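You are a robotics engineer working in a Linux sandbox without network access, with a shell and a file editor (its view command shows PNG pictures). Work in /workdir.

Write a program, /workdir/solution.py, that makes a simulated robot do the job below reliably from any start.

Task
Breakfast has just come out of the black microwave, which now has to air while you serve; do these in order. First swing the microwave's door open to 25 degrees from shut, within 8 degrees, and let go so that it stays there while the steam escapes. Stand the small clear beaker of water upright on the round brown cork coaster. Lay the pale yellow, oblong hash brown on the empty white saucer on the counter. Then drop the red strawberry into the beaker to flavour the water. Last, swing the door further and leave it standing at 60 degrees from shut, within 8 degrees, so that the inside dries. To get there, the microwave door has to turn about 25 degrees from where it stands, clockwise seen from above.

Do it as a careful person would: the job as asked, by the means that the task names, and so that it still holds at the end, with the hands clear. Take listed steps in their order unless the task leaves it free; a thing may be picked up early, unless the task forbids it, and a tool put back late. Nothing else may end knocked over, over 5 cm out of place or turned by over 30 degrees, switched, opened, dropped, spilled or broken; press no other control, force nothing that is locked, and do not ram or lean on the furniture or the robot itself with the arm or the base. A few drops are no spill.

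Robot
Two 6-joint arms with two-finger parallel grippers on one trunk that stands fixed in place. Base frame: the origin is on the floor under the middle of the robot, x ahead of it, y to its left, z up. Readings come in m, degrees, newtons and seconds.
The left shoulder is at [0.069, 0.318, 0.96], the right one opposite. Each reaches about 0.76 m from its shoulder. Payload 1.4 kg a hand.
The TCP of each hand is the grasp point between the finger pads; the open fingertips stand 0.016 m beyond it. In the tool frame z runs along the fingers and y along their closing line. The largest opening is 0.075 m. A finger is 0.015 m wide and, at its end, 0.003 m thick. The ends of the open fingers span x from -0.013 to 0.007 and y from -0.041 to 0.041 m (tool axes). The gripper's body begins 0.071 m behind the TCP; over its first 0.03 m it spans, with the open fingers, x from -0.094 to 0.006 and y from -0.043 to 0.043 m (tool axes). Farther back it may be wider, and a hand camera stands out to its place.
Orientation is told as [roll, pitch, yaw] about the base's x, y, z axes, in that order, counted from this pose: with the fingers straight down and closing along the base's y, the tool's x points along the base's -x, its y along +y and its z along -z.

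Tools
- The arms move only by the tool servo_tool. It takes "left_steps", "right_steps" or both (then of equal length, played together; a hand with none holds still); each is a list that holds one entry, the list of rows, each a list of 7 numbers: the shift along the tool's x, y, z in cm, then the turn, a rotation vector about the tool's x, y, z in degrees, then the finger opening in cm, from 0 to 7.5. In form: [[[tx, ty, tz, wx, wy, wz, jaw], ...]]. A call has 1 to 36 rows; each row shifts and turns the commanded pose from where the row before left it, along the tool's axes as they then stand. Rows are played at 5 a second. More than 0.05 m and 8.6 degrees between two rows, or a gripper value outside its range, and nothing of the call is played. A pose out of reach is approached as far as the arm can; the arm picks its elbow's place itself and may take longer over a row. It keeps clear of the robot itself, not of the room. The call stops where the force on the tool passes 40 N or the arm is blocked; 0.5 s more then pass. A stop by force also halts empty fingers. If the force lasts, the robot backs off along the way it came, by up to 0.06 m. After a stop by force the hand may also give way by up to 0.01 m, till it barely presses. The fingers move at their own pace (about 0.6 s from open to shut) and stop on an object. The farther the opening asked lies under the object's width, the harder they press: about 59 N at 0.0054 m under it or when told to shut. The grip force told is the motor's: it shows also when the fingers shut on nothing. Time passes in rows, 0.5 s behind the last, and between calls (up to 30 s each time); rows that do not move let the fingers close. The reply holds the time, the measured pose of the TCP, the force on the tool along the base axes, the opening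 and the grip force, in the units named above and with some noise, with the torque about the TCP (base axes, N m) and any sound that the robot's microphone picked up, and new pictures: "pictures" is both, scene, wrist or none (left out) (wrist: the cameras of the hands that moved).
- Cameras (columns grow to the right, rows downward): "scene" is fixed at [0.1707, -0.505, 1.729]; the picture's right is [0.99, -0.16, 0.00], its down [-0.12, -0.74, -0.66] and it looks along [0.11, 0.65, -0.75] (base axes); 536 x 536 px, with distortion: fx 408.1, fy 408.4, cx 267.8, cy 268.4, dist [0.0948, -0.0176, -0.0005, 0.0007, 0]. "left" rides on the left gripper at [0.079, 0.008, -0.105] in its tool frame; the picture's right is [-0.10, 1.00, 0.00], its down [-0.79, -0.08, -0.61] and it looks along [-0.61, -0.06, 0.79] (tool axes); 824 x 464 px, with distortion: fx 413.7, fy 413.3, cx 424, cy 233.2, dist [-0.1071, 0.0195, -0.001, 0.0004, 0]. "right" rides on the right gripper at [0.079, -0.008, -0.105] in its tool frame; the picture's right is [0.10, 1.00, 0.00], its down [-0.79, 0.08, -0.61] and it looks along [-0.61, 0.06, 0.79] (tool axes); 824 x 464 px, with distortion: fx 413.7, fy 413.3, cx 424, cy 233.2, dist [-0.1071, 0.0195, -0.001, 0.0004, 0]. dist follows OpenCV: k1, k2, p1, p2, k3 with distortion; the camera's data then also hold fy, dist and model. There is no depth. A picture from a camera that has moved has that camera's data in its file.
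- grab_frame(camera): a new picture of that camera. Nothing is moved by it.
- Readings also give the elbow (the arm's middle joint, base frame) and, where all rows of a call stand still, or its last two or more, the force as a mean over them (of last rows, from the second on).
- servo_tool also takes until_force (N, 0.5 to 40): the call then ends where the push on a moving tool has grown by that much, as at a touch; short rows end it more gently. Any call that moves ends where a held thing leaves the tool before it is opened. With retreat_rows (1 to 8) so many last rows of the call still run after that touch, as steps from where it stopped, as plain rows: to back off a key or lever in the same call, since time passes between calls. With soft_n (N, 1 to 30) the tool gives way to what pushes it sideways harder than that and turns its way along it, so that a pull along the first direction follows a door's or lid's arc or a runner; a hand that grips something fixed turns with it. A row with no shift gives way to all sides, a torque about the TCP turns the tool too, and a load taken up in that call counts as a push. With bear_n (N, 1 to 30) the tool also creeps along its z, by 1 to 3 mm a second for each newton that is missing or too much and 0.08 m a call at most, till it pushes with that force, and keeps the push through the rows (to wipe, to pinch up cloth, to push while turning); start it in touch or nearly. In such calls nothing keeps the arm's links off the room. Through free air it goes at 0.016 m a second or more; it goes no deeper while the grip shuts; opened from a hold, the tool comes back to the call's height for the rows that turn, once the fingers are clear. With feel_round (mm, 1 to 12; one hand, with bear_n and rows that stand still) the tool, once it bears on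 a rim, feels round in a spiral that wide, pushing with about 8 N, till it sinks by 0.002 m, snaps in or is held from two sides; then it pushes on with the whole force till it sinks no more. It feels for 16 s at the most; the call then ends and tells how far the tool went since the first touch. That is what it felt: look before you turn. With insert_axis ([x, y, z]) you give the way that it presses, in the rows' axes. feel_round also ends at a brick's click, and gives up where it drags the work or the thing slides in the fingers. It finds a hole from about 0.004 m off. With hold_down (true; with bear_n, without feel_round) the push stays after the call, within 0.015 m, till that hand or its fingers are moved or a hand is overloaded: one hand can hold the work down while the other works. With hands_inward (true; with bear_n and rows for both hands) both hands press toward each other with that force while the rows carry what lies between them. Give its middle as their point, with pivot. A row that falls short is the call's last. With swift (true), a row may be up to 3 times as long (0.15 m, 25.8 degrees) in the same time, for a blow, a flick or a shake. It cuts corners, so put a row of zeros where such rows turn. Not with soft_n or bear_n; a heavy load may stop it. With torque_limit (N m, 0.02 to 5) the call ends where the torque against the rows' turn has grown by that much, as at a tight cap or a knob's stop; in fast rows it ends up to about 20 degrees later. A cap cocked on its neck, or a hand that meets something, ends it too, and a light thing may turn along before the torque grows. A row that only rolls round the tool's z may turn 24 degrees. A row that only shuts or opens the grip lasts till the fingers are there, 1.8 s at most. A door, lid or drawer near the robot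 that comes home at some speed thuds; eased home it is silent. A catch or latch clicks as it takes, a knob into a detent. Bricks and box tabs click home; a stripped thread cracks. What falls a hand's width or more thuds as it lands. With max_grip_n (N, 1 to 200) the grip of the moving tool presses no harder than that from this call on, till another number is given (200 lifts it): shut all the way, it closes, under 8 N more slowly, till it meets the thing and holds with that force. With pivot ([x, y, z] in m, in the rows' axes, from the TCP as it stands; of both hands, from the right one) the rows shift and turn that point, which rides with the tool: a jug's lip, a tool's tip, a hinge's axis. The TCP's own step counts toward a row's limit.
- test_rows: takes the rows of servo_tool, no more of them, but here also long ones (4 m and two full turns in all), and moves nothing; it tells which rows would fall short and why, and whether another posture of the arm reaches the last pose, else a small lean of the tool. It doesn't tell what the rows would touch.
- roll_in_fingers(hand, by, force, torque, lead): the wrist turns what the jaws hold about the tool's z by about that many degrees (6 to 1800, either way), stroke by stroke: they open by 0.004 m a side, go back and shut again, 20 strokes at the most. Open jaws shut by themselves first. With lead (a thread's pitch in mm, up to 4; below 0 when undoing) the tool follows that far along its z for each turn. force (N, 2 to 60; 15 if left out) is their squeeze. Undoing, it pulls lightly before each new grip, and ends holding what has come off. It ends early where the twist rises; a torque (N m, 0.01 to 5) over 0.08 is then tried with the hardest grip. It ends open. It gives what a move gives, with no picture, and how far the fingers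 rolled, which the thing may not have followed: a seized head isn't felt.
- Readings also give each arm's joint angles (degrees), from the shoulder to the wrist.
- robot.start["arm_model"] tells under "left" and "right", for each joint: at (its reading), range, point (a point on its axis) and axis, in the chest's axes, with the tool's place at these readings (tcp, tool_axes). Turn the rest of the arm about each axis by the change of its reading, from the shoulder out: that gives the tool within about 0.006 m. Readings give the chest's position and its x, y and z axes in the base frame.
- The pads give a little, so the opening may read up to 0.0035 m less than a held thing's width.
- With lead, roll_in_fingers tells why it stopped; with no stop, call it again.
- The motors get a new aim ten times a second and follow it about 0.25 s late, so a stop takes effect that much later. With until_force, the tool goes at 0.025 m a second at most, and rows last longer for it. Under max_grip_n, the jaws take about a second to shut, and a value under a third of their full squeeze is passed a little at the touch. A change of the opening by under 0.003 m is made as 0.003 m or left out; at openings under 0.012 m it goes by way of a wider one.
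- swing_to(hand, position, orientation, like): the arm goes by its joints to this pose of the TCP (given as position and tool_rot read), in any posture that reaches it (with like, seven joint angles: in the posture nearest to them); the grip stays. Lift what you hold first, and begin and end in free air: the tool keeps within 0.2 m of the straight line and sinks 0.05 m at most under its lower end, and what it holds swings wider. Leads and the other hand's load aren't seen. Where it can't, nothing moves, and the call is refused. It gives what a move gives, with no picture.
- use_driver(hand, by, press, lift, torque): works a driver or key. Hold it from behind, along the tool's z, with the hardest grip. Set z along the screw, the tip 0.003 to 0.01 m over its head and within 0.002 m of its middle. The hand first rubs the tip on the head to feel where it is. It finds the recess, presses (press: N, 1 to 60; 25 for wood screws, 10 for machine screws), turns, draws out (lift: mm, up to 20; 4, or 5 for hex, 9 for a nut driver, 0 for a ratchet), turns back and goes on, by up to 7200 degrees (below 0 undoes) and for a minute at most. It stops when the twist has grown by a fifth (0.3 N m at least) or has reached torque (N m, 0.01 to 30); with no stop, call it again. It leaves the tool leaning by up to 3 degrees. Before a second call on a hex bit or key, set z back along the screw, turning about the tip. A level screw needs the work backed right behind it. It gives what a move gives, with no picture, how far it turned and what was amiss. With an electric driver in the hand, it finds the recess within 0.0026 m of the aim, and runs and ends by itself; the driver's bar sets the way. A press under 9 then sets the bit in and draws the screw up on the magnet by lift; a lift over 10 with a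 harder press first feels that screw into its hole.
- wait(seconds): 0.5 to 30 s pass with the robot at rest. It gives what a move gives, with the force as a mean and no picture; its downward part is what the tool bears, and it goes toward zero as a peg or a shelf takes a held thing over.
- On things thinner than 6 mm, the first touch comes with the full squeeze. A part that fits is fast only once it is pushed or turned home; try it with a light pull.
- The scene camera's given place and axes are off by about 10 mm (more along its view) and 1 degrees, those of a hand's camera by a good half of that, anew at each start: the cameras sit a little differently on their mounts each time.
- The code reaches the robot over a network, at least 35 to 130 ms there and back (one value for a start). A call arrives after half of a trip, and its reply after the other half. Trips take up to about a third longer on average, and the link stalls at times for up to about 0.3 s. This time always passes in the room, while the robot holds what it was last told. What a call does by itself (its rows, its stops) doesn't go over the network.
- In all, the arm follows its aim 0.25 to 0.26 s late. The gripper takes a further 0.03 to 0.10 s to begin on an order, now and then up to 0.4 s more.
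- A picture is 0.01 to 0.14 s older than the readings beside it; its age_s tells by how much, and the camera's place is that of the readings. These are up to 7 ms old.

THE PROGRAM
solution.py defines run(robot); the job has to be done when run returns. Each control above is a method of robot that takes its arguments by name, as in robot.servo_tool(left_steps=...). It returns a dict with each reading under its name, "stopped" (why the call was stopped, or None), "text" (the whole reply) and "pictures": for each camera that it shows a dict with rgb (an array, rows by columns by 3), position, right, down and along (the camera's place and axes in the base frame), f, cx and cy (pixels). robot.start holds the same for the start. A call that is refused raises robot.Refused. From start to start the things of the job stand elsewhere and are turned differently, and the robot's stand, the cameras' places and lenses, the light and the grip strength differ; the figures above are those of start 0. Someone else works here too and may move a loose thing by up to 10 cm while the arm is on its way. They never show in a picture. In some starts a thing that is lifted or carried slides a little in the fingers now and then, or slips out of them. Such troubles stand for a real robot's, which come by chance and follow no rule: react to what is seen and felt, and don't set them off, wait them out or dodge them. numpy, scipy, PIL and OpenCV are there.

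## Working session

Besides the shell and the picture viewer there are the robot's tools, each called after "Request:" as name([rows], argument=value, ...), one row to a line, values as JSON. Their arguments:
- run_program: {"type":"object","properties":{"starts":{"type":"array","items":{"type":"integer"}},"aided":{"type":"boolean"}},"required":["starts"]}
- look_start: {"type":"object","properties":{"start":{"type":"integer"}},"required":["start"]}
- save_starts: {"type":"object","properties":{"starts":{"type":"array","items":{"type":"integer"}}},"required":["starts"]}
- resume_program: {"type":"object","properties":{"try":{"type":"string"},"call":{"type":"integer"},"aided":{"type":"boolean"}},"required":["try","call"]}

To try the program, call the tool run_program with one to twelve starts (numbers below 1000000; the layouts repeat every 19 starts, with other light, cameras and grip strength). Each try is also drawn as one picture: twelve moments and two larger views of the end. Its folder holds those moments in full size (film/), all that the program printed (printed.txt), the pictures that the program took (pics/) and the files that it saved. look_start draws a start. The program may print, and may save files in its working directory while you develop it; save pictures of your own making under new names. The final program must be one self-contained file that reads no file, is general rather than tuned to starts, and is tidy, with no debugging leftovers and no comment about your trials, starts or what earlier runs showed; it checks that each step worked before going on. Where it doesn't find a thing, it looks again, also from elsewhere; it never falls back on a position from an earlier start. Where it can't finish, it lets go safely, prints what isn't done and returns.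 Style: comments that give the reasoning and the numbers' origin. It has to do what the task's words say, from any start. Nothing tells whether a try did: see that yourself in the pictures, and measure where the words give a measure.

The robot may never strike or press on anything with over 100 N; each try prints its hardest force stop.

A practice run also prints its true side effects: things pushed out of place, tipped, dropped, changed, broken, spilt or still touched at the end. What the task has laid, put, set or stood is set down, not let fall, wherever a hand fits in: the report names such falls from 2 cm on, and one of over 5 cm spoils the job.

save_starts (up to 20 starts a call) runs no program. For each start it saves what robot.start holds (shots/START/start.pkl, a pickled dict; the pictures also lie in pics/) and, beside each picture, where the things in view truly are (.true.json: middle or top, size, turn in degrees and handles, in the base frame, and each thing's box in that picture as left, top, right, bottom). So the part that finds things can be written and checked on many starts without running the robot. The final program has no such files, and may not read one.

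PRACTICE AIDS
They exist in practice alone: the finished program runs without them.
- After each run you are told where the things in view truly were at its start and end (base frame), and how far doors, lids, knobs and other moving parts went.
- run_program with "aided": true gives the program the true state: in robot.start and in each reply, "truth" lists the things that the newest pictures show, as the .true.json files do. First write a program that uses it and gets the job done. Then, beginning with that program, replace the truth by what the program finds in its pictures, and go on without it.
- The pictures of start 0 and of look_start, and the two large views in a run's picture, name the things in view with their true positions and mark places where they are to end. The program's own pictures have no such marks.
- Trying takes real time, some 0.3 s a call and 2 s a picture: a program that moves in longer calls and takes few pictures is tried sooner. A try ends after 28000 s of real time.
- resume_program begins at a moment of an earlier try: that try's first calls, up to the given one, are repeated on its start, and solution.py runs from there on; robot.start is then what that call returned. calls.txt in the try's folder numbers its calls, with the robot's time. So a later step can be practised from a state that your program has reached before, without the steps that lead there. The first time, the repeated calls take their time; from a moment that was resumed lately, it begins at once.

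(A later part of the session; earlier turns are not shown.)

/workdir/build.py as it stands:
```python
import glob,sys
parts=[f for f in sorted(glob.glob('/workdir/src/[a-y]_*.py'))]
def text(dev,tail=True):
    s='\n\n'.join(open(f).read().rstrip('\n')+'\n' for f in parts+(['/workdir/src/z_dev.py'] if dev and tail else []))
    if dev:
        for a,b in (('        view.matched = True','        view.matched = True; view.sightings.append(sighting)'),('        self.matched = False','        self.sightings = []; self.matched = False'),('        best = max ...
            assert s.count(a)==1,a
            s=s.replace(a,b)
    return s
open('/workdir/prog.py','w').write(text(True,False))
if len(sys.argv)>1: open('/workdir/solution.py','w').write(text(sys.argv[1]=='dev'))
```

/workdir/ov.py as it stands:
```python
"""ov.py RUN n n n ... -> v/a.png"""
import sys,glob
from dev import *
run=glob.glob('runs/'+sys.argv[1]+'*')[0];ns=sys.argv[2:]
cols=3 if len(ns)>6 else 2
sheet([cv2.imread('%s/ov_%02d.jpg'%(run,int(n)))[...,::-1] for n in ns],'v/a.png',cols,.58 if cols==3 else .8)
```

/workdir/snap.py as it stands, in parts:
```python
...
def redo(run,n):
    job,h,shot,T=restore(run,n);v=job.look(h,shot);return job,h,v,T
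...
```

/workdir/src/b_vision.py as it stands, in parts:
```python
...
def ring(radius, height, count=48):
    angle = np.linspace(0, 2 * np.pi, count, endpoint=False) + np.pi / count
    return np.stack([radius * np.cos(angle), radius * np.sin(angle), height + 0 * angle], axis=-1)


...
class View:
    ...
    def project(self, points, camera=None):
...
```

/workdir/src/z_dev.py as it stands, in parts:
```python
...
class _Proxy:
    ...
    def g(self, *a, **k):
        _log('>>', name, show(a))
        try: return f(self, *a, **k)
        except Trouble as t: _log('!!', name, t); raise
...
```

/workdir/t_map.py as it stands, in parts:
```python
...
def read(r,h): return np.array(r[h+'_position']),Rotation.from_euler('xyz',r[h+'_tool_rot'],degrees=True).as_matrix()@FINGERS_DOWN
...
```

View /workdir/v/a.png

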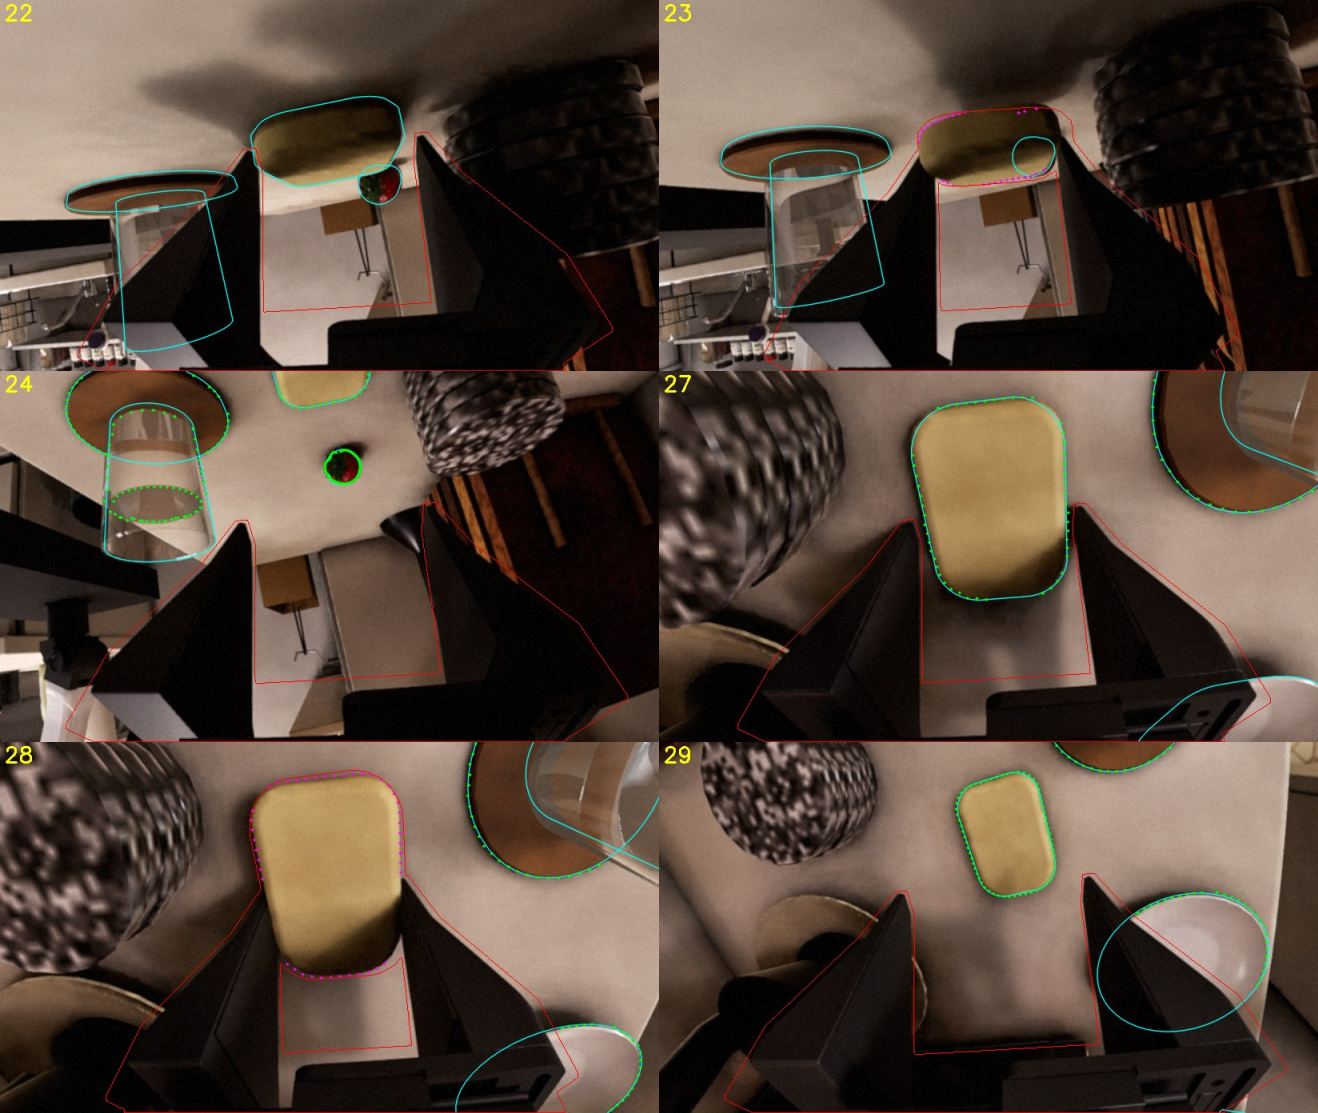

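```bash
cd /workdir && cat > tmp_a.py <<'E'
import glob,re
for run in sorted(glob.glob('runs/0[12]*_start*')):
    if int(run[5:8])<19: continue
    try: L=open(run+'/log.txt').read().split('\n')
    except: continue
    cur=None;out=[]
    for l in L:
        if l.startswith('>> pick_up'): cur=dict(n=l[11:].strip()[:4],z=[],F=[],end='',t='',on=False);out.append(cur)
        if not cur: continue
        if l.startswith('>> set_down'): cur['on']=True
        if l.startswith('>> let_go') : cur['on']=False;cur['end']='ok'
        m=re.search(r'HELD [a-z ]+ \[ *(\S+) +(\S+) +(\S+) *\]',l)
        if m: cur['z'].append((round(float(m[1])),round(float(m[3]))))
        m=re.search(r'JAW 0 .* t(\d+) ',l)
        m=re.search(r'gap (\S+) (\S+)',l)
        if m and cur['on'] and float(m[1])>.025 and 'left the tool' not in l: cur['F'].append(float(m[2]))
        if 'left the tool' in l: cur['end']='SLIP';cur['on']=False
    print(run[5:].replace('_start','/'),' | '.join('%s %s F%.1f-%.1f %s'%(c['n'],str(c['z']).replace(' ',''),min(c['F']),max(c['F']),c['end']) for c in out if c['F'] and (c['n']=='hash' or c['end']=='SLIP')))
E
python tmp_a.py
```

```text
019/1 hash [(11,19),(10,22)] F2.4-3.3 ok
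019/12 
019/14 
019/16 hash [(4,22),(3,22)] F2.4-2.8 ok
019/6 hash [(5,27)] F1.3-1.9 ok | hash [(1,21)] F2.6-3.5 ok | hash [(6,20),(2,25)] F5.5-6.0 ok
021/1 hash [(0,24),(0,25)] F2.3-2.8 ok
021/12 hash [(0,26),(1,27)] F2.4-3.1 ok
021/14 hash [(0,25),(-2,28)] F2.7-3.6 ok
021/15 hash [(-1,21),(-2,24)] F5.5-6.1 ok
021/6 hash [(7,28),(6,30)] F2.5-3.1 ok
022/1900 hash [(-1,24),(-1,24)] F2.8-3.1 ok
022/1902 hash [(2,23),(-3,27)] F4.5-5.2 ok
022/1903 hash [(8,25),(6,27)] F2.2-3.1 ok
022/1904 hash [(-11,25),(-13,27)] F2.0-3.3 ok
022/1905 hash [(6,20),(7,25)] F1.5-2.3 ok
022/1909 hash [(-7,27),(-8,29)] F2.1-2.4 ok
023/1901 
023/1906 
023/1907 hash [(6,24),(5,27)] F2.1-2.8 ok
023/1908 
023/1910 
023/1911 
023/1912 
023/1913 
023/1914 
023/1916 
023/1917 
023/1918 
024/3808 hash [(1,24),(1,25)] F4.7-5.4 ok
024/3810 hash [(5,28),(5,28)] F1.2-2.1 ok
024/3811 hash [(-6,29),(-4,27)] F5.0-6.0 ok
024/3813 hash [(3,24),(3,24)] F5.1-5.4 ok
024/3816 hash [(5,23),(5,25)] F2.5-3.1 ok
024/3817 hash [(-1,24),(-2,27)] F1.9-2.4 ok
024/3818 hash [(0,24),(0,25)] F3.1-3.9 ok
025/5701 hash [(2,25),(1,26)] F5.7-6.4 ok
025/5703 hash [(-3,23),(-2,23)] F3.1-6.1 ok
025/5706 hash [(3,28)] F4.2-4.9 SLIP | hash [(6,24)] F2.3-3.3 SLIP | hash [(3,21),(2,21)] F4.8-5.3 ok
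025/5711 hash [(-8,18),(-8,17)] F1.4-2.2 ok
025/5712 hash [(3,23),(2,25),(0,28),(-1,29),(-3,32)] F2.6-3.5 ok | hash [(2,20),(-1,24),(-1,24),(-2,25)] F1.5-2.9 ok | hash [(5,22),(3,24)] F2.7-3.4 ok
025/5714 hash [(8,22),(7,24)] F1.4-2.4 ok
025/5715 hash [(-2,21),(-3,21)] F5.6-6.0 ok
025/5718 hash [(6,18),(6,20)] F2.9-3.5 ok
```

```bash
cd /workdir && awk '/>> pick_up hash/{f=1} />> pick_up straw/{f=0} f' runs/025_start5712/log.txt | grep -v '^ #\|^SETTLE' | cut -c1-200; echo ======; awk '/>> pick_up beak/{f=1} />> pick_up straw/{f=0} f' runs/025_start5711/log.txt | grep -v '^ #\|^SETTLE' | cut -c1-200
```

```text
>> pick_up hash brown
PLAN hash brown 3.9 left [ 0.  0. 10. -6.  0.]
LOOK 17 l lev 0.8498 door 23.9 hash v1.0 s0.83 f1.0 x4|  
LOOK 18 l lev 0.8498 door 23.9 hash v1.0 s0.91 f1.0 x4|  
LOOK 19 l lev 0.8499 door 23.9 hash v1.0 s0.84 f0.9 x1|  
>> set_down 
LOOK 20 l lev 0.8499 door 23.9   HELD hash brown [ 2.8 -0.3 22.9] rot [-5. -4. 93.] v0.7 s0.74 true []
LOOK 21 l lev 0.8499 door 23.9   HELD hash brown [ 1.9  0.8 24.7] rot [ 1. -1. 89.] v0.8 s0.69 true []
>> look_around 
LOOK 22 l lev 0.8499 door 23.9   HELD hash brown [-0.5  0.1 27.7] rot [ 3. -3. 65.] v0.8 s0.81 true []
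LOOK 23 l lev 0.8500 door 23.9 coas v0.3 s0.95 f0.9 x1| beak v0.7 s0.82 f0.8 x2|  HELD hash brown [-1.3 -0.1 29.1] rot [ 3. -4. 66.] v0.8 s0.75 true []
!! look_around the saucer is not to be seen past the hash brown
!! set_down the saucer is not to be seen past the hash brown
>> recover 
JAW 0 left true [0.2838 0.1635 0.9328] h64 t10 lean-1 z-level 0.0828
>> put_aside 
LOOK 24 l lev 0.8501 door 23.9 coas v0.7 s0.81 f0.9 x0| beak v0.9 s0.96 f0.5 x12|  HELD hash brown [-2.8 -0.7 31.6] rot [ -0.  -2. -54.] v0.8 s0.92 true []
>> let_go 
JAW 0.063 left true [0.4784 0.1837 0.8841] h-56 t4 lean-1 z-level 0.0339
>> confirm 
LOOK 25 l lev 0.8503 door 23.9 coas v0.7 s0.89 f0.9 x0| hash v1.0 s0.98 f1.0 x1| beak v1.0 s0.92 f0.4 x4|  
>> pick_up hash brown
PLAN hash brown 1.4 left [ 0.  0. 10.  0.  0.]
LOOK 26 l lev 0.8505 door 23.9 coas v0.7 s0.89 f0.9 x6| hash v1.0 s0.98 f1.0 x5| beak v1.0 s0.94 f0.5 x2|  
LOOK 27 l lev 0.8506 door 23.9 coas v0.7 s0.90 f0.9 x2| hash v1.0 s0.95 f1.0 x1| beak v0.7 s0.89 f0.4 x1|  
LOOK 28 l lev 0.8506 door 23.9 coas v0.5 s0.91 f0.9 x1| hash v1.0 s0.89 f0.9 x1| beak v0.5 s0.97 f0.3 x1|  
>> set_down 
LOOK 29 l lev 0.8506 door 23.9 coas v0.7 s0.90 f0.9 x1| beak v0.7 s0.96 f0.5 x1|  HELD hash brown [ 1.6  0.6 20. ] rot [ -0.   0. -56.] v0.7 s0.78 true []
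LOOK 30 l lev 0.8506 door 23.9 coas v0.4 s1.00 f0.9 x2|  HELD hash brown [-1.  -0.1 23.8] rot [ -1.  -3. -54.] v0.7 s1.00 true []
>> look_around 
LOOK 31 l lev 0.8505 door 23.9 coas v0.3 s1.00 f0.8 x0| stra v0.7 s0.98 f0.9 x2| sauc v0.7 s0.91 f0.5 x2|  HELD hash brown [-1.2 -0.2 24.1] rot [ -1.  -4. -30.] v0.7 s0.96 true []
!! set_down there is no free way for the left arm
>> recover 
JAW 0 left true [0.2865 0.2906 0.9312] h-30 t11 lean0 z-level 0.0807
>> put_aside 
LOOK 32 l lev 0.8507 door 23.9 coas v0.6 s0.95 f0.9 x2| beak v0.6 s0.97 f0.4 x0|  HELD hash brown [-1.5 -0.6 24.6] rot [ -0.  -0. -50.] v0.7 s0.98 true []
>> let_go 
JAW 0.063 left true [0.4773 0.1871 0.8756] h-49 t6 lean-0 z-level 0.0250
>> confirm 
LOOK 33 l lev 0.8507 door 23.9 coas v0.7 s0.85 f0.9 x7| hash v1.0 s0.98 f1.0 x0| beak v0.8 s0.96 f0.5 x1|  
>> pick_up hash brown
PLAN hash brown 3.6 left [ 0.  0. 30.  0.  0.]
LOOK 34 l lev 0.8508 door 23.9 coas v0.6 s0.95 f0.9 x4| hash v1.0 s0.95 f0.9 x3| beak v1.0 s0.97 f0.1 x2|  
LOOK 35 l lev 0.8509 door 23.9 coas v0.5 s0.97 f0.9 x1| hash v1.0 s0.89 f0.9 x2| beak v0.7 s0.96 f0.0 x1|  
LOOK 36 l lev 0.8510 door 23.9 coas v0.4 s0.85 f0.9 x1| hash v0.9 s0.88 f0.9 x2|  
>> set_down 
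LOOK 37 l lev 0.8510 door 23.9 coas v0.5 s0.90 f1.0 x1| beak v0.6 s0.95 f-0.1 x1|  HELD hash brown [ 5.2  0.2 21.7] rot [ -0.  -2. -51.] v0.8 s0.83 true []
LOOK 38 l lev 0.8506 door 23.9 sauc v0.8 s0.94 f0.7 x3|  HELD hash brown [ 3.1 -0.4 24.2] rot [ 0. -1. 11.] v0.8 s0.78 true []
>> let_go 
JAW 0.063 left true [0.3443 0.3454 0.8877] h9 t28 lean-0 z-level 0.0370
>> confirm 
LOOK 39 l lev 0.8506 door 23.9 sauc v0.9 s0.93 f0.6 x0| hash v1.0 s0.97 f1.0 x1|  
======
>> pick_up beaker
PLAN beaker 0.4 right [36  0 30  0  0]
LOOK 11 r lev 0.8488 door 22.6 coas v0.9 s1.00 f1.0 x2| hash v0.5 s1.00 f0.8 x0| stra v0.5 s1.00 f0.9 x3| beak v1.0 s1.00 f0.3 x2| door v0.4 s1.00 f0.6 x3|  
LOOK 12 r lev 0.8485 door 22.7 coas v0.8 s1.00 f1.0 x1| beak v1.0 s0.97 f0.2 x0| door v0.3 s1.00 f0.6 x1|  
LOOK 13 r lev 0.8483 door 22.7 coas v0.8 s1.00 f1.0 x1| beak v1.0 s0.98 f0.2 x1|  
>> set_down 
LOOK 14 r lev 0.8481 door 22.8 coas v1.0 s1.00 f0.9 x3| hash v0.9 s0.98 f0.8 x2| door v0.2 s0.94 f0.6 x1|  HELD beaker [26.8  0.  48.3] rot [-0.  1. -0.] v1.0 s0.66 true []
LOOK 15 r lev 0.8483 door 22.8 coas v0.3 s0.95 f1.0 x0| sauc v0.8 s0.98 f0.2 x1| hash v0.3 s1.00 f0.9 x0| stra v1.0 s0.97 f0.9 x1|  HELD beaker [34.1 -0.1 66. ] rot [-0.  0. -0.] v1.0 s0.86 true []
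>> let_go 
JAW 0.075 right true [0.3974 0.1143 0.9339] h35 t31 lean0 z-level 0.0856
>> confirm 
LOOK 16 r lev 0.8482 door 23.0 coas v0.4 s1.00 f1.0 x2| sauc v1.0 s0.89 f0.6 x2| hash v0.6 s0.95 f0.9 x0| stra v1.0 s1.00 f0.9 x1| door v0.4 s0.96 f0.6 x1| LOST ['beaker'] 
>> inspect 
LOOK 17 r lev 0.8480 door 23.1 coas v1.0 s0.81 f0.9 x1| sauc v1.0 s0.83 f0.5 x2| hash v1.0 s0.66 f0.6 x0| stra v1.0 s1.00 f0.9 x2| beak v0.9 s0.75 f0.5 x0| door v0.5 s0.94 f0.7 x0|  
>> pick_up beaker
PLAN beaker 0.5 left [324   0  40   0   0]
LOOK 18 l lev 0.8480 door 23.1 hash v0.2 s1.00 f0.9 x1| stra v1.0 s1.00 f0.9 x1| LOST ['beaker'] 
!! pick_up the beaker is not in front of the hand
>> inspect 
LOOK 19 l lev 0.8483 door 23.1 coas v0.8 s0.62 f0.7 x4| hash v0.5 s1.00 f1.0 x1| LOST ['beaker'] 
LOOK 20 l lev 0.8483 door 23.1 hash v0.7 s0.93 f1.0 x1| stra v1.0 s0.67 f0.7 x1| LOST ['beaker'] 
LOOK 21 l lev 0.8483 door 23.1 sauc v0.2 s1.00 f1.4 x0| hash v1.0 s0.92 f0.8 x1| stra v0.3 s0.90 f0.9 x1| LOST ['beaker'] 
LOOK 22 l lev 0.8481 door 23.1 sauc v0.6 s0.80 f0.9 x1| hash v1.0 s1.00 f0.9 x1| door v0.6 s0.61 f0.5 x1| LOST ['beaker'] 
LOOK 23 l lev 0.8482 door 23.1 coas v1.0 s0.78 f0.8 x2| sauc v0.9 s0.80 f0.7 x1| hash v1.0 s1.00 f0.9 x0| door v0.5 s0.63 f0.7 x0| LOST ['beaker'] 
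LOOK 24 l lev 0.8482 door 23.2 coas v1.0 s0.78 f0.8 x0| sauc v0.9 s0.92 f1.0 x0| hash v0.9 s1.00 f0.9 x0| stra v1.0 s0.62 f0.6 x2| LOST ['beaker'] 
LOOK 25 l lev 0.8482 door 23.2 coas v1.0 s0.78 f0.8 x0| sauc v0.5 s1.00 f1.1 x0| hash v0.8 s0.98 f1.0 x1| LOST ['beaker'] 
LOOK 26 l lev 0.8483 door 23.2 coas v0.8 s0.72 f0.8 x1| hash v0.8 s1.00 f1.0 x1| stra v0.5 s0.90 f0.9 x1| LOST ['beaker'] 
LOOK 27 l lev 0.8482 door 23.2 sauc v0.4 s0.82 f0.9 x2| hash v0.7 s0.98 f0.9 x1| LOST ['beaker'] 
LOOK 28 l lev 0.8482 door 23.2 sauc v0.6 s0.70 f0.7 x5| hash v1.0 s1.00 f0.9 x0| door v0.7 s0.67 f0.8 x1| LOST ['beaker'] 
LOOK 29 l lev 0.8483 door 23.2 coas v1.0 s0.78 f0.8 x0| sauc v1.0 s0.88 f0.9 x0| hash v0.8 s1.00 f0.9 x0| stra v1.0 s0.78 f0.8 x1| door v0.3 s0.95 f1.0 x0| LOST ['beaker'] 
LOOK 30 l lev 0.8482 door 23.2 coas v1.0 s0.80 f0.8 x0| sauc v0.6 s1.00 f1.0 x2| hash v1.0 s0.84 f1.0 x1| stra v0.8 s0.98 f0.9 x0| LOST ['beaker'] 
LOOK 31 l lev 0.8483 door 23.2 coas v0.7 s0.73 f0.8 x0| hash v1.0 s1.00 f1.0 x1| stra v1.0 s0.92 f0.9 x0| beak v1.0 s0.75 f0.5 x0|  
>> pick_up beaker
PLAN beaker 0.4 left [36  0 30  0  0]
LOOK 32 l lev 0.8484 door 23.2 coas v0.2 s1.00 f1.0 x0| sauc v0.6 s0.97 f1.4 x1| hash v0.6 s1.00 f1.0 x1| stra v1.0 s1.00 f0.9 x2| beak v1.0 s0.80 f0.5 x1|  
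LOOK 33 l lev 0.8483 door 23.2 coas v0.2 s1.00 f1.0 x2| sauc v0.4 s0.96 f1.5 x1| hash v0.5 s1.00 f1.0 x0| stra v1.0 s1.00 f0.9 x3| beak v1.0 s0.77 f0.4 x1|  
LOOK 34 l lev 0.8483 door 23.2 coas v0.3 s1.00 f1.0 x1| sauc v0.2 s1.00 f1.6 x1| hash v0.4 s1.00 f1.0 x0| stra v1.0 s1.00 f0.9 x1| beak v1.0 s0.95 f0.4 x1|  
>> set_down 
LOOK 35 l lev 0.8483 door 23.2 sauc v0.3 s1.00 f1.4 x1| hash v0.6 s1.00 f1.0 x1| stra v1.0 s1.00 f0.9 x2|  HELD beaker [27.1 -0.  44.6] rot [-0.  1. -0.] v0.8 s0.96 true []
LOOK 36 l lev 0.8484 door 23.2 coas v0.3 s1.00 f1.0 x1| hash v0.9 s0.98 f1.0 x0| stra v1.0 s0.98 f0.9 x1|  HELD beaker [24.6 -0.5 47.9] rot [ -0.   1. -20.] v0.8 s0.98 true []
>> let_go 
JAW 0.075 left true [0.3976 0.1172 0.9081] h16 t30 lean-0 z-level 0.0597
>> confirm 
LOOK 37 l lev 0.8484 door 23.2 coas v0.4 s1.00 f1.0 x0| hash v0.9 s1.00 f0.9 x0| stra v1.0 s1.00 f0.9 x0| beak v1.0 s0.67 f0.5 x0|  
>> pick_up hash brown
PLAN hash brown 2.1 left [180.   0.  30.   0.   0.]
LOOK 38 l lev 0.8486 door 23.2 coas v0.7 s1.00 f0.9 x1| beak v0.9 s0.98 f-0.1 x12| LOST ['hash brown'] 
!! pick_up the hash brown is not in front of the hand
>> inspect 
LOOK 39 l lev 0.8487 door 23.2 coas v0.5 s1.00 f1.0 x1| stra v1.0 s0.97 f0.9 x1| beak v1.0 s0.97 f0.1 x1| LOST ['hash brown'] 
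LOOK 40 l lev 0.8488 door 23.2 sauc v0.2 s1.00 f1.0 x1| stra v1.0 s0.88 f0.9 x0| beak v0.4 s0.75 f0.7 x1| LOST ['hash brown'] 
LOOK 41 l lev 0.8486 door 23.2 sauc v1.0 s1.00 f0.7 x3| door v0.2 s1.00 f0.8 x1| LOST ['hash brown'] 
LOOK 42 l lev 0.8486 door 23.2 sauc v0.6 s0.68 f0.7 x0| hash v1.0 s1.00 f1.0 x0|  
>> pick_up hash brown
PLAN hash brown 2.7 left [180.   0. -20.   0.   0.]
LOOK 43 l lev 0.8486 door 23.2 coas v0.2 s1.00 f0.9 x1| hash v1.0 s0.91 f1.0 x2|  
LOOK 44 l lev 0.8486 door 23.2 coas v0.2 s1.00 f0.9 x1| hash v1.0 s0.83 f1.0 x0|  
LOOK 45 l lev 0.8486 door 23.2 coas v0.2 s0.94 f0.9 x0| hash v1.0 s0.75 f1.0 x1|  
>> set_down 
LOOK 46 l lev 0.8486 door 23.2 coas v0.3 s1.00 f0.9 x6| sauc v0.2 s1.00 f1.1 x0|  HELD hash brown [-7.6  0.2 18.3] rot [  0.  -0. 133.] v0.6 s0.88 true []
LOOK 47 l lev 0.8487 door 23.2 sauc v0.7 s0.70 f0.4 x1|  HELD hash brown [-8.3  0.4 17.3] rot [-3.  3. 84.] v0.6 s0.92 true []
>> let_go 
JAW 0.063 left true [0.3527 0.4124 0.8845] h-97 t25 lean1 z-level 0.0359
>> confirm 
LOOK 48 l lev 0.8486 door 23.2 sauc v0.8 s0.98 f0.3 x11| hash v1.0 s0.84 f0.9 x0|  
```

```bash
cd /workdir && grep -H "HELD hash" runs/019_*/log.txt runs/021_*/log.txt runs/01[0-9]_*/log.txt | sed 's/runs.//; s/.log.txt:LOOK//; s/ [lr] lev.*HELD hash brown//; s/array//' | sort -u | cut -c1-130 | tail -60; python ov.py 025_start5711 15 16 17 18 19 20
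```

```text
019_start1 25 [11.3 -0.2 19.4] rot [ 1. -1. 85.] v0.8 s0.84 true [([-3., -5.,  3.])]
019_start1 26 [ 9.5 -1.  21.9] rot [ 2. -4. 64.] v0.8 s0.79 true [([-4., -5.,  5.])]
019_start16 20 [ 3.5  0.9 22. ] rot [-0. -1. -7.] v0.8 s0.71 true [([-3.,  0., -1.])]
019_start16 21 [ 3.2  0.1 22.2] rot [-1.  0. 42.] v0.8 s0.98 true [([-1., -0., -2.])]
019_start6 20 [ 5.4  0.8 27.1] rot [ 3. -3. 83.] v0.8 s0.92 true [([-3.,  1.,  2.])]
019_start6 25 [ 1.2  0.6 20.8] rot [ -1.   1. 118.] v0.7 s0.67 true [([-3.,  2.,  1.])]
019_start6 30 [ 5.7  0.7 19.8] rot [  0.   0. 119.] v0.7 s0.62 true [([-3.,  1., -0.])]
019_start6 31 [ 2.3  0.2 24.7] rot [ -3.  -0. 153.] v0.7 s0.94 true [([-6.,  2.,  2.])]
021_start1 25 [-0.  -0.3 24. ] rot [ 1. -2. 88.] v0.7 s0.94 true [([-2., -7.,  3.])]
021_start1 26 [-0.5 -0.3 25.3] rot [ 0. -2. 68.] v0.7 s0.80 true [([-3., -6.,  5.])]
021_start12 20 [ 0.   0.  26.1] rot [-3. -7. 92.] v0.7 s0.64 true [([ 0., -4.,  3.])]
021_start12 21 [ 0.9 -0.2 27.4] rot [  1.  -1. 101.] v0.8 s0.81 true [([ 0., -3.,  4.])]
021_start14 20 [-0.4 -0.6 25.2] rot [ 0. -9. 90.] v0.7 s0.72 true [([-1., -0.,  3.])]
021_start14 21 [-1.8 -1.1 27.7] rot [  1.   1. -32.] v0.7 s0.93 true [([-0.,  3.,  5.])]
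021_start15 23 [-1.1 -1.2 21.1] rot [ 2. -3. 80.] v0.7 s0.84 true [([-2.,  1.,  1.])]
021_start15 24 [-2.3 -1.1 23.7] rot [ -1.  -2. -64.] v0.7 s0.95 true [([1., 1., 3.])]
021_start6 23 [ 7.2 -0.1 28. ] rot [ -1. -10.  80.] v0.8 s0.84 true [([-2.,  2.,  3.])]
021_start6 24 [ 6.   0.2 29.9] rot [ -1.  -3. -34.] v0.8 s0.80 true [([ 1., -0.,  5.])]
```

View /workdir/v/a.png

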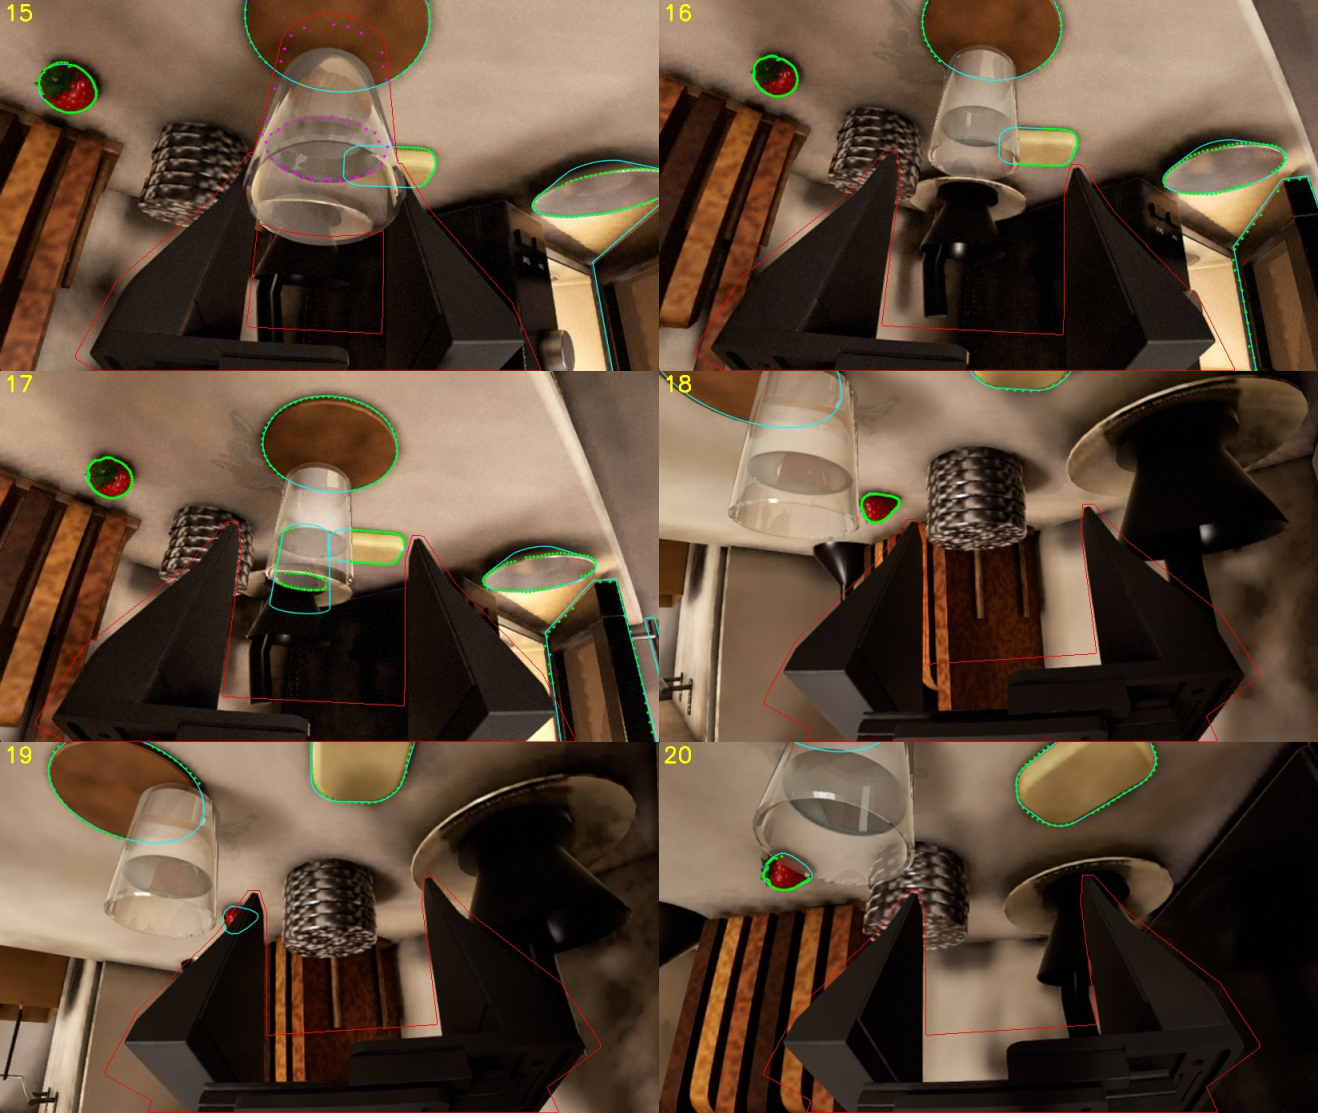

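```bash
cd /workdir && cat > tmp_a.py <<'E'
import glob,re
for run in sorted(glob.glob('runs/0*_start*')):
    try: L=open(run+'/log.txt').read().split('\n')
    except: continue
    out=[];g=None;g0=None
    for l in L:
        m=re.search(r'gap (\S+) (\S+)',l)
        if m: g=(float(m[1])*1000,float(m[2]))
        if l.startswith('>> set_down'): g0=g;first=True
        m=re.search(r'HELD beaker \[ *(\S+) +(\S+) +(\S+) *\].* s(\S+) true (.*)',l)
        if m:
            t=re.findall(r'-?\d+\.',m[5])
            out.append(('| g0 %.1f '%g0[0] if first else '')+'[%+.1f F%.0f d%.0f s%s%s]'%(g[0]-g0[0],g[1],(float(m[1])**2+float(m[3])**2)**.5,m[4],' tz'+t[2] if t else ''));first=False
        if l.startswith('JAW 0.075') and out and out[-1][-1]==']': out.append('rel %s'%l.split()[-1][2:5])
    if out: print(run[5:].replace('_start','/'),*out)
E
python tmp_a.py | cut -c1-200
```

```text
019/1 | g0 55.2 [+0.0 F16 d56 s0.94 tz2.] [+0.0 F16 d57 s0.98 tz1.] rel 064
019/12 | g0 54.7 [+0.0 F16 d54 s1.00 tz-0.] [+1.7 F15 d54 s0.63 tz-19.] [+1.7 F15 d47 s0.86 tz-26.] [+1.4 F14 d47 s0.57 tz-16.] [+1.4 F14 d47 s0.63 tz-11.] [+1.4 F15 d47 s0.56 tz-7.] rel 047
019/14 | g0 56.4 [+0.0 F18 d54 s1.00 tz0.] [+0.0 F18 d52 s0.94 tz-4.] rel 063
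019/16 | g0 55.9 [+0.0 F10 d55 s0.98 tz-2.] [+0.0 F11 d55 s1.00 tz-3.] rel 063
019/6 | g0 56.7 [+0.0 F14 d56 s0.96 tz0.] [+0.0 F15 d57 s0.95 tz1.] rel 064
021/1 | g0 55.2 [+0.0 F17 d55 s0.98 tz1.] rel 056 | g0 56.5 [+0.0 F13 d55 s0.98 tz-0.] [+0.0 F13 d55 s0.98 tz1.] rel 062
021/12 | g0 54.7 [+0.0 F16 d54 s0.98 tz-0.] [-0.3 F14 d54 s0.98 tz-1.] rel 063
021/14 | g0 56.8 [+0.0 F18 d56 s0.94 tz-0.] [+0.0 F18 d58 s1.00 tz-1.] rel 065
021/15 | g0 55.9 [-0.3 F9 d56 s0.96 tz2.] [-0.3 F10 d56 s0.98 tz-1.] rel 064
021/6 | g0 56.7 [+0.0 F14 d55 s0.94 tz1.] [+0.0 F14 d56 s0.98 tz-0.] rel 064
022/1900 | g0 56.6 [+0.0 F15 d57 s1.00] [+0.0 F15 d57 s0.97] rel 065
022/1902 | g0 57.1 [+0.0 F14 d54 s0.98] [+0.0 F15 d54 s0.98] rel 063
022/1903 | g0 54.8 [+0.0 F18 d55 s1.00] [+0.0 F17 d54 s0.98] rel 064
022/1904 | g0 57.1 [+1.4 F17 d71 s0.98] [+1.4 F17 d71 s0.98] [+1.4 F17 d71 s1.00] [+1.1 F15 d71 s1.00] rel 079
022/1905 | g0 54.9 [+0.0 F15 d55 s0.94] [+0.0 F15 d57 s1.00] rel 065
022/1909 | g0 56.8 [+1.2 F17 d68 s1.00] [+1.2 F17 d68 s0.98] rel 075
023/1901 | g0 55.1 [+0.0 F16 d56 s0.94]
023/1907 | g0 56.7 [+0.0 F13 d52 s1.00] [+0.0 F12 d52 s0.92] rel 061
023/1910 | g0 55.2 [+1.2 F17 d75 s0.98]
023/1912 | g0 54.9 [+0.0 F16 d60 s1.00]
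023/1916 | g0 55.1 [+0.0 F17 d58 s0.98] [+0.0 F18 d58 s1.00]
023/1918 | g0 56.8 [+0.0 F16 d55 s0.98] [+0.0 F16 d54 s0.96]
024/3808 | g0 56.4 [+0.0 F14 d58 s0.98] [+0.0 F13 d59 s0.96] rel 066
024/3810 | g0 54.6 [+0.0 F16 d57 s0.94] [+0.0 F15 d56 s0.96] rel 065
024/3811 | g0 54.9 [+0.0 F15 d57 s0.98] [+0.0 F16 d58 s1.00] rel 066
024/3813 | g0 57.3 [+0.0 F16 d56 s0.98] [+0.0 F16 d56 s0.98] rel 064
024/3816 | g0 55.3 [+0.0 F17 d56 s0.98] [+0.0 F16 d56 s0.96] rel 063
024/3817 | g0 55.4 [+0.0 F17 d54 s0.98] [+0.0 F16 d54 s1.00] rel 062
024/3818 | g0 54.5 [+0.0 F12 d56 s0.96] [+0.0 F12 d56 s1.00] rel 063
025/5701 | g0 55.8 [+0.0 F10 d55 s0.98] [+0.0 F11 d56 s0.94] rel 063
025/5703 | g0 54.7 [+0.0 F17 d54 s0.98] [-0.2 F16 d54 s1.00] rel 063
025/5706 | g0 57.2 [+0.0 F15 d56 s0.98] [+0.0 F16 d58 s1.00] rel 065
025/5711 | g0 54.1 [+1.9 F17 d55 s0.66] [+1.9 F17 d74 s0.86] rel 085 | g0 54.1 [+0.0 F8 d52 s0.96] [+0.0 F9 d54 s0.98] rel 059
025/5712 | g0 54.9 [+0.0 F16 d57 s0.98] [+0.0 F16 d57 s0.96] rel 064
025/5714 | g0 56.5 [+0.0 F14 d56 s0.96] [+0.0 F14 d55 s0.98] rel 064
025/5715 | g0 56.0 [+0.0 F11 d59 s1.00] [-0.9 F14 d60 s0.98] [-0.9 F14 d60 s0.98] [-0.9 F15 d60 s1.00] rel 067
025/5718 | g0 56.3 [+0.0 F13 d51 s1.00] [+0.0 F13 d51 s0.96] rel 059
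```

```bash
cd /workdir && python build.py && cat > tmp_a.py <<'E'
from snap import *
ims=[]
for run,n in (('025_start5711',13),('025_start5711',14),('025_start5711',15),('025_start5711',35),('019_start12',15),('022_start1904',14)):
    job,h,v,T=redo(run,n)
    im=v.rgb.copy()
    if h.load:
        p,R=h.pose;sh,q,A=h.load
        for P in (ring(.025,0),ring(.030,.08),ring(.0248,.0542)):
            px=v.project(P@(R@A).T+p+R@q)
            for e in px[::2]: cv2.circle(im,tuple(int(x) for x in e*16),16,(0,255,0),-1,cv2.LINE_AA,4)
    ims.append(cv2.resize(im[:400,200:640,::-1],None,fx=1.2,fy=1.2))
cv2.imwrite('v/a.png',np.vstack([np.hstack(ims[:3]),np.hstack(ims[3:])]))
E
python tmp_a.py; awk '/>> pick_up beak/{f=1} /LOOK 16/{f=0} f' runs/025_start5711/log.txt | head -42| tail -28 | cut -c1-170
```

```text
LOOK 13 r lev 0.8483 door 22.7 coas v0.8 s1.00 f1.0 x1| beak v1.0 s0.98 f0.2 x1|  
 #45 t88.5 r n3 jaw7.5 [ 0.384  -0.0733  0.9001] err [-0.6 -0.6 -0.8] 0.2 F [-0.7, -0.9, 0.3] gap 0.075 0.1 {'until_force': 22.0}  
SETTLE 1.1 1.1 
 #46 t92.4 r n10 jaw0.0 [ 0.3835 -0.0728  0.8986] err [-1.1 -0.1 -2.3] 0.5 F [-2.1, -1.9, 0.4] gap 0.0541 15.0 {'max_grip_n': 15}  
>> set_down 
 #47 t94.6 r n7 jaw0.0 [ 0.3797 -0.0757  0.9265] err [-3.7 -2.6 -7.1] 1.8 F [-4.2, -3.0, -4.6] gap 0.056 17.3   
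 #48 t95.4 r n1 jaw0.0 [ 0.3831 -0.0724  0.9331] err [-0.3  0.7 -0.5] 0.3 F [0.4, -0.3, -2.8] gap 0.056 17.9   
SETTLE 8.4 0.9 load
 #49 t96.2 r n1 jaw0.0 [ 0.3831 -0.0723  0.9332] err [-0.3  0.8 -0.4] 0.3 F [2.2, 0.4, -1.3] gap 0.056 17.3   
LOOK 14 r lev 0.8481 door 22.8 coas v1.0 s1.00 f0.9 x3| hash v0.9 s0.98 f0.8 x2| door v0.2 s0.94 f0.6 x1|  HELD beaker [26.8  0.  48.3] rot [-0.  1. -0.] v1.0 s0.66 true 
 #50 t101.2 r n20 jaw0.0 [0.3994 0.1081 0.9431] err [-0.8 -1.1  1.4] 0.5 F [-8.1, -12.2, -6.1] gap 0.056 16.7   
SETTLE 1.9 1.9 load
 #51 t102.0 r n1 jaw0.0 [0.3994 0.1081 0.9434] err [-0.8 -1.1  1.7] 0.4 F [-4.0, -6.3, -3.0] gap 0.056 17.3   
LOOK 15 r lev 0.8483 door 22.8 coas v0.3 s0.95 f1.0 x0| sauc v0.8 s0.98 f0.2 x1| hash v0.3 s1.00 f0.9 x0| stra v1.0 s0.97 f0.9 x1|  HELD beaker [34.1 -0.1 66. ] rot [-0. 
>> let_go 
 #52 t103.8 r n3 jaw0.0 [0.399  0.1091 0.9337] err [ 1.   0.9 -1. ] 0.2 F [6.6, 7.8, 0.3] gap 0.056 17.6   
 #53 t104.6 r n1 jaw0.0 [0.3988 0.1092 0.9335] err [ 0.8  1.  -1.2] 0.2 F [5.1, 5.7, 0.6] gap 0.056 17.3   
 #54 t105.5 r n1 jaw0.0 [0.3969 0.1086 0.9332] err [-1.1  0.4 -1.5] 0.4 F [0.8, -0.6, -0.9] gap 0.056 17.0   
 #55 t106.3 r n1 jaw0.0 [0.3956 0.1059 0.9336] err [-2.4 -2.3 -1.1] 0.6 F [-1.9, -3.1, -3.3] gap 0.056 17.0   
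 #56 t107.1 r n1 jaw0.0 [0.3969 0.1069 0.9349] err [-1.1 -1.3  0.2] 0.3 F [0.0, -0.2, -0.7] gap 0.056 17.7   
SETTLE 1.7 1.7 load
 #57 t108.7 r n5 jaw0.0 [0.3987 0.1089 0.9324] err [0.7 0.6 8.7] 0.7 F [1.6, 0.7, 2.2] gap 0.056 17.4   
JAW 0.075 right true [0.3974 0.1143 0.9339] h35 t31 lean0 z-level 0.0856
 #58 t109.8 r n2 jaw7.5 [0.3992 0.1101 0.9305] err [1.2 1.8 6.8] 1.0 F [2.5, 2.6, 2.1] gap 0.075 0.0   
 #59 t112.8 r n12 jaw7.5 [0.3682 0.0859 0.987 ] err [ 0.5  0.5 -4.3] 0.6 F [1.2, 1.3, -1.1] gap 0.075 0.1   
 #60 t113.8 r n2 jaw7.5 [0.3682 0.0859 0.9871] err [ 0.5  0.5 -4.2] 0.6 F [1.6, 0.3, -1.4] gap 0.075 0.0   
>> confirm 
 #61 t114.6 r n1 jaw7.5 [0.3682 0.086  0.9872] err [ 0.5  0.6 -4.1] 0.6 F [1.5, 0.5, -0.8] gap 0.075 0.0   
```

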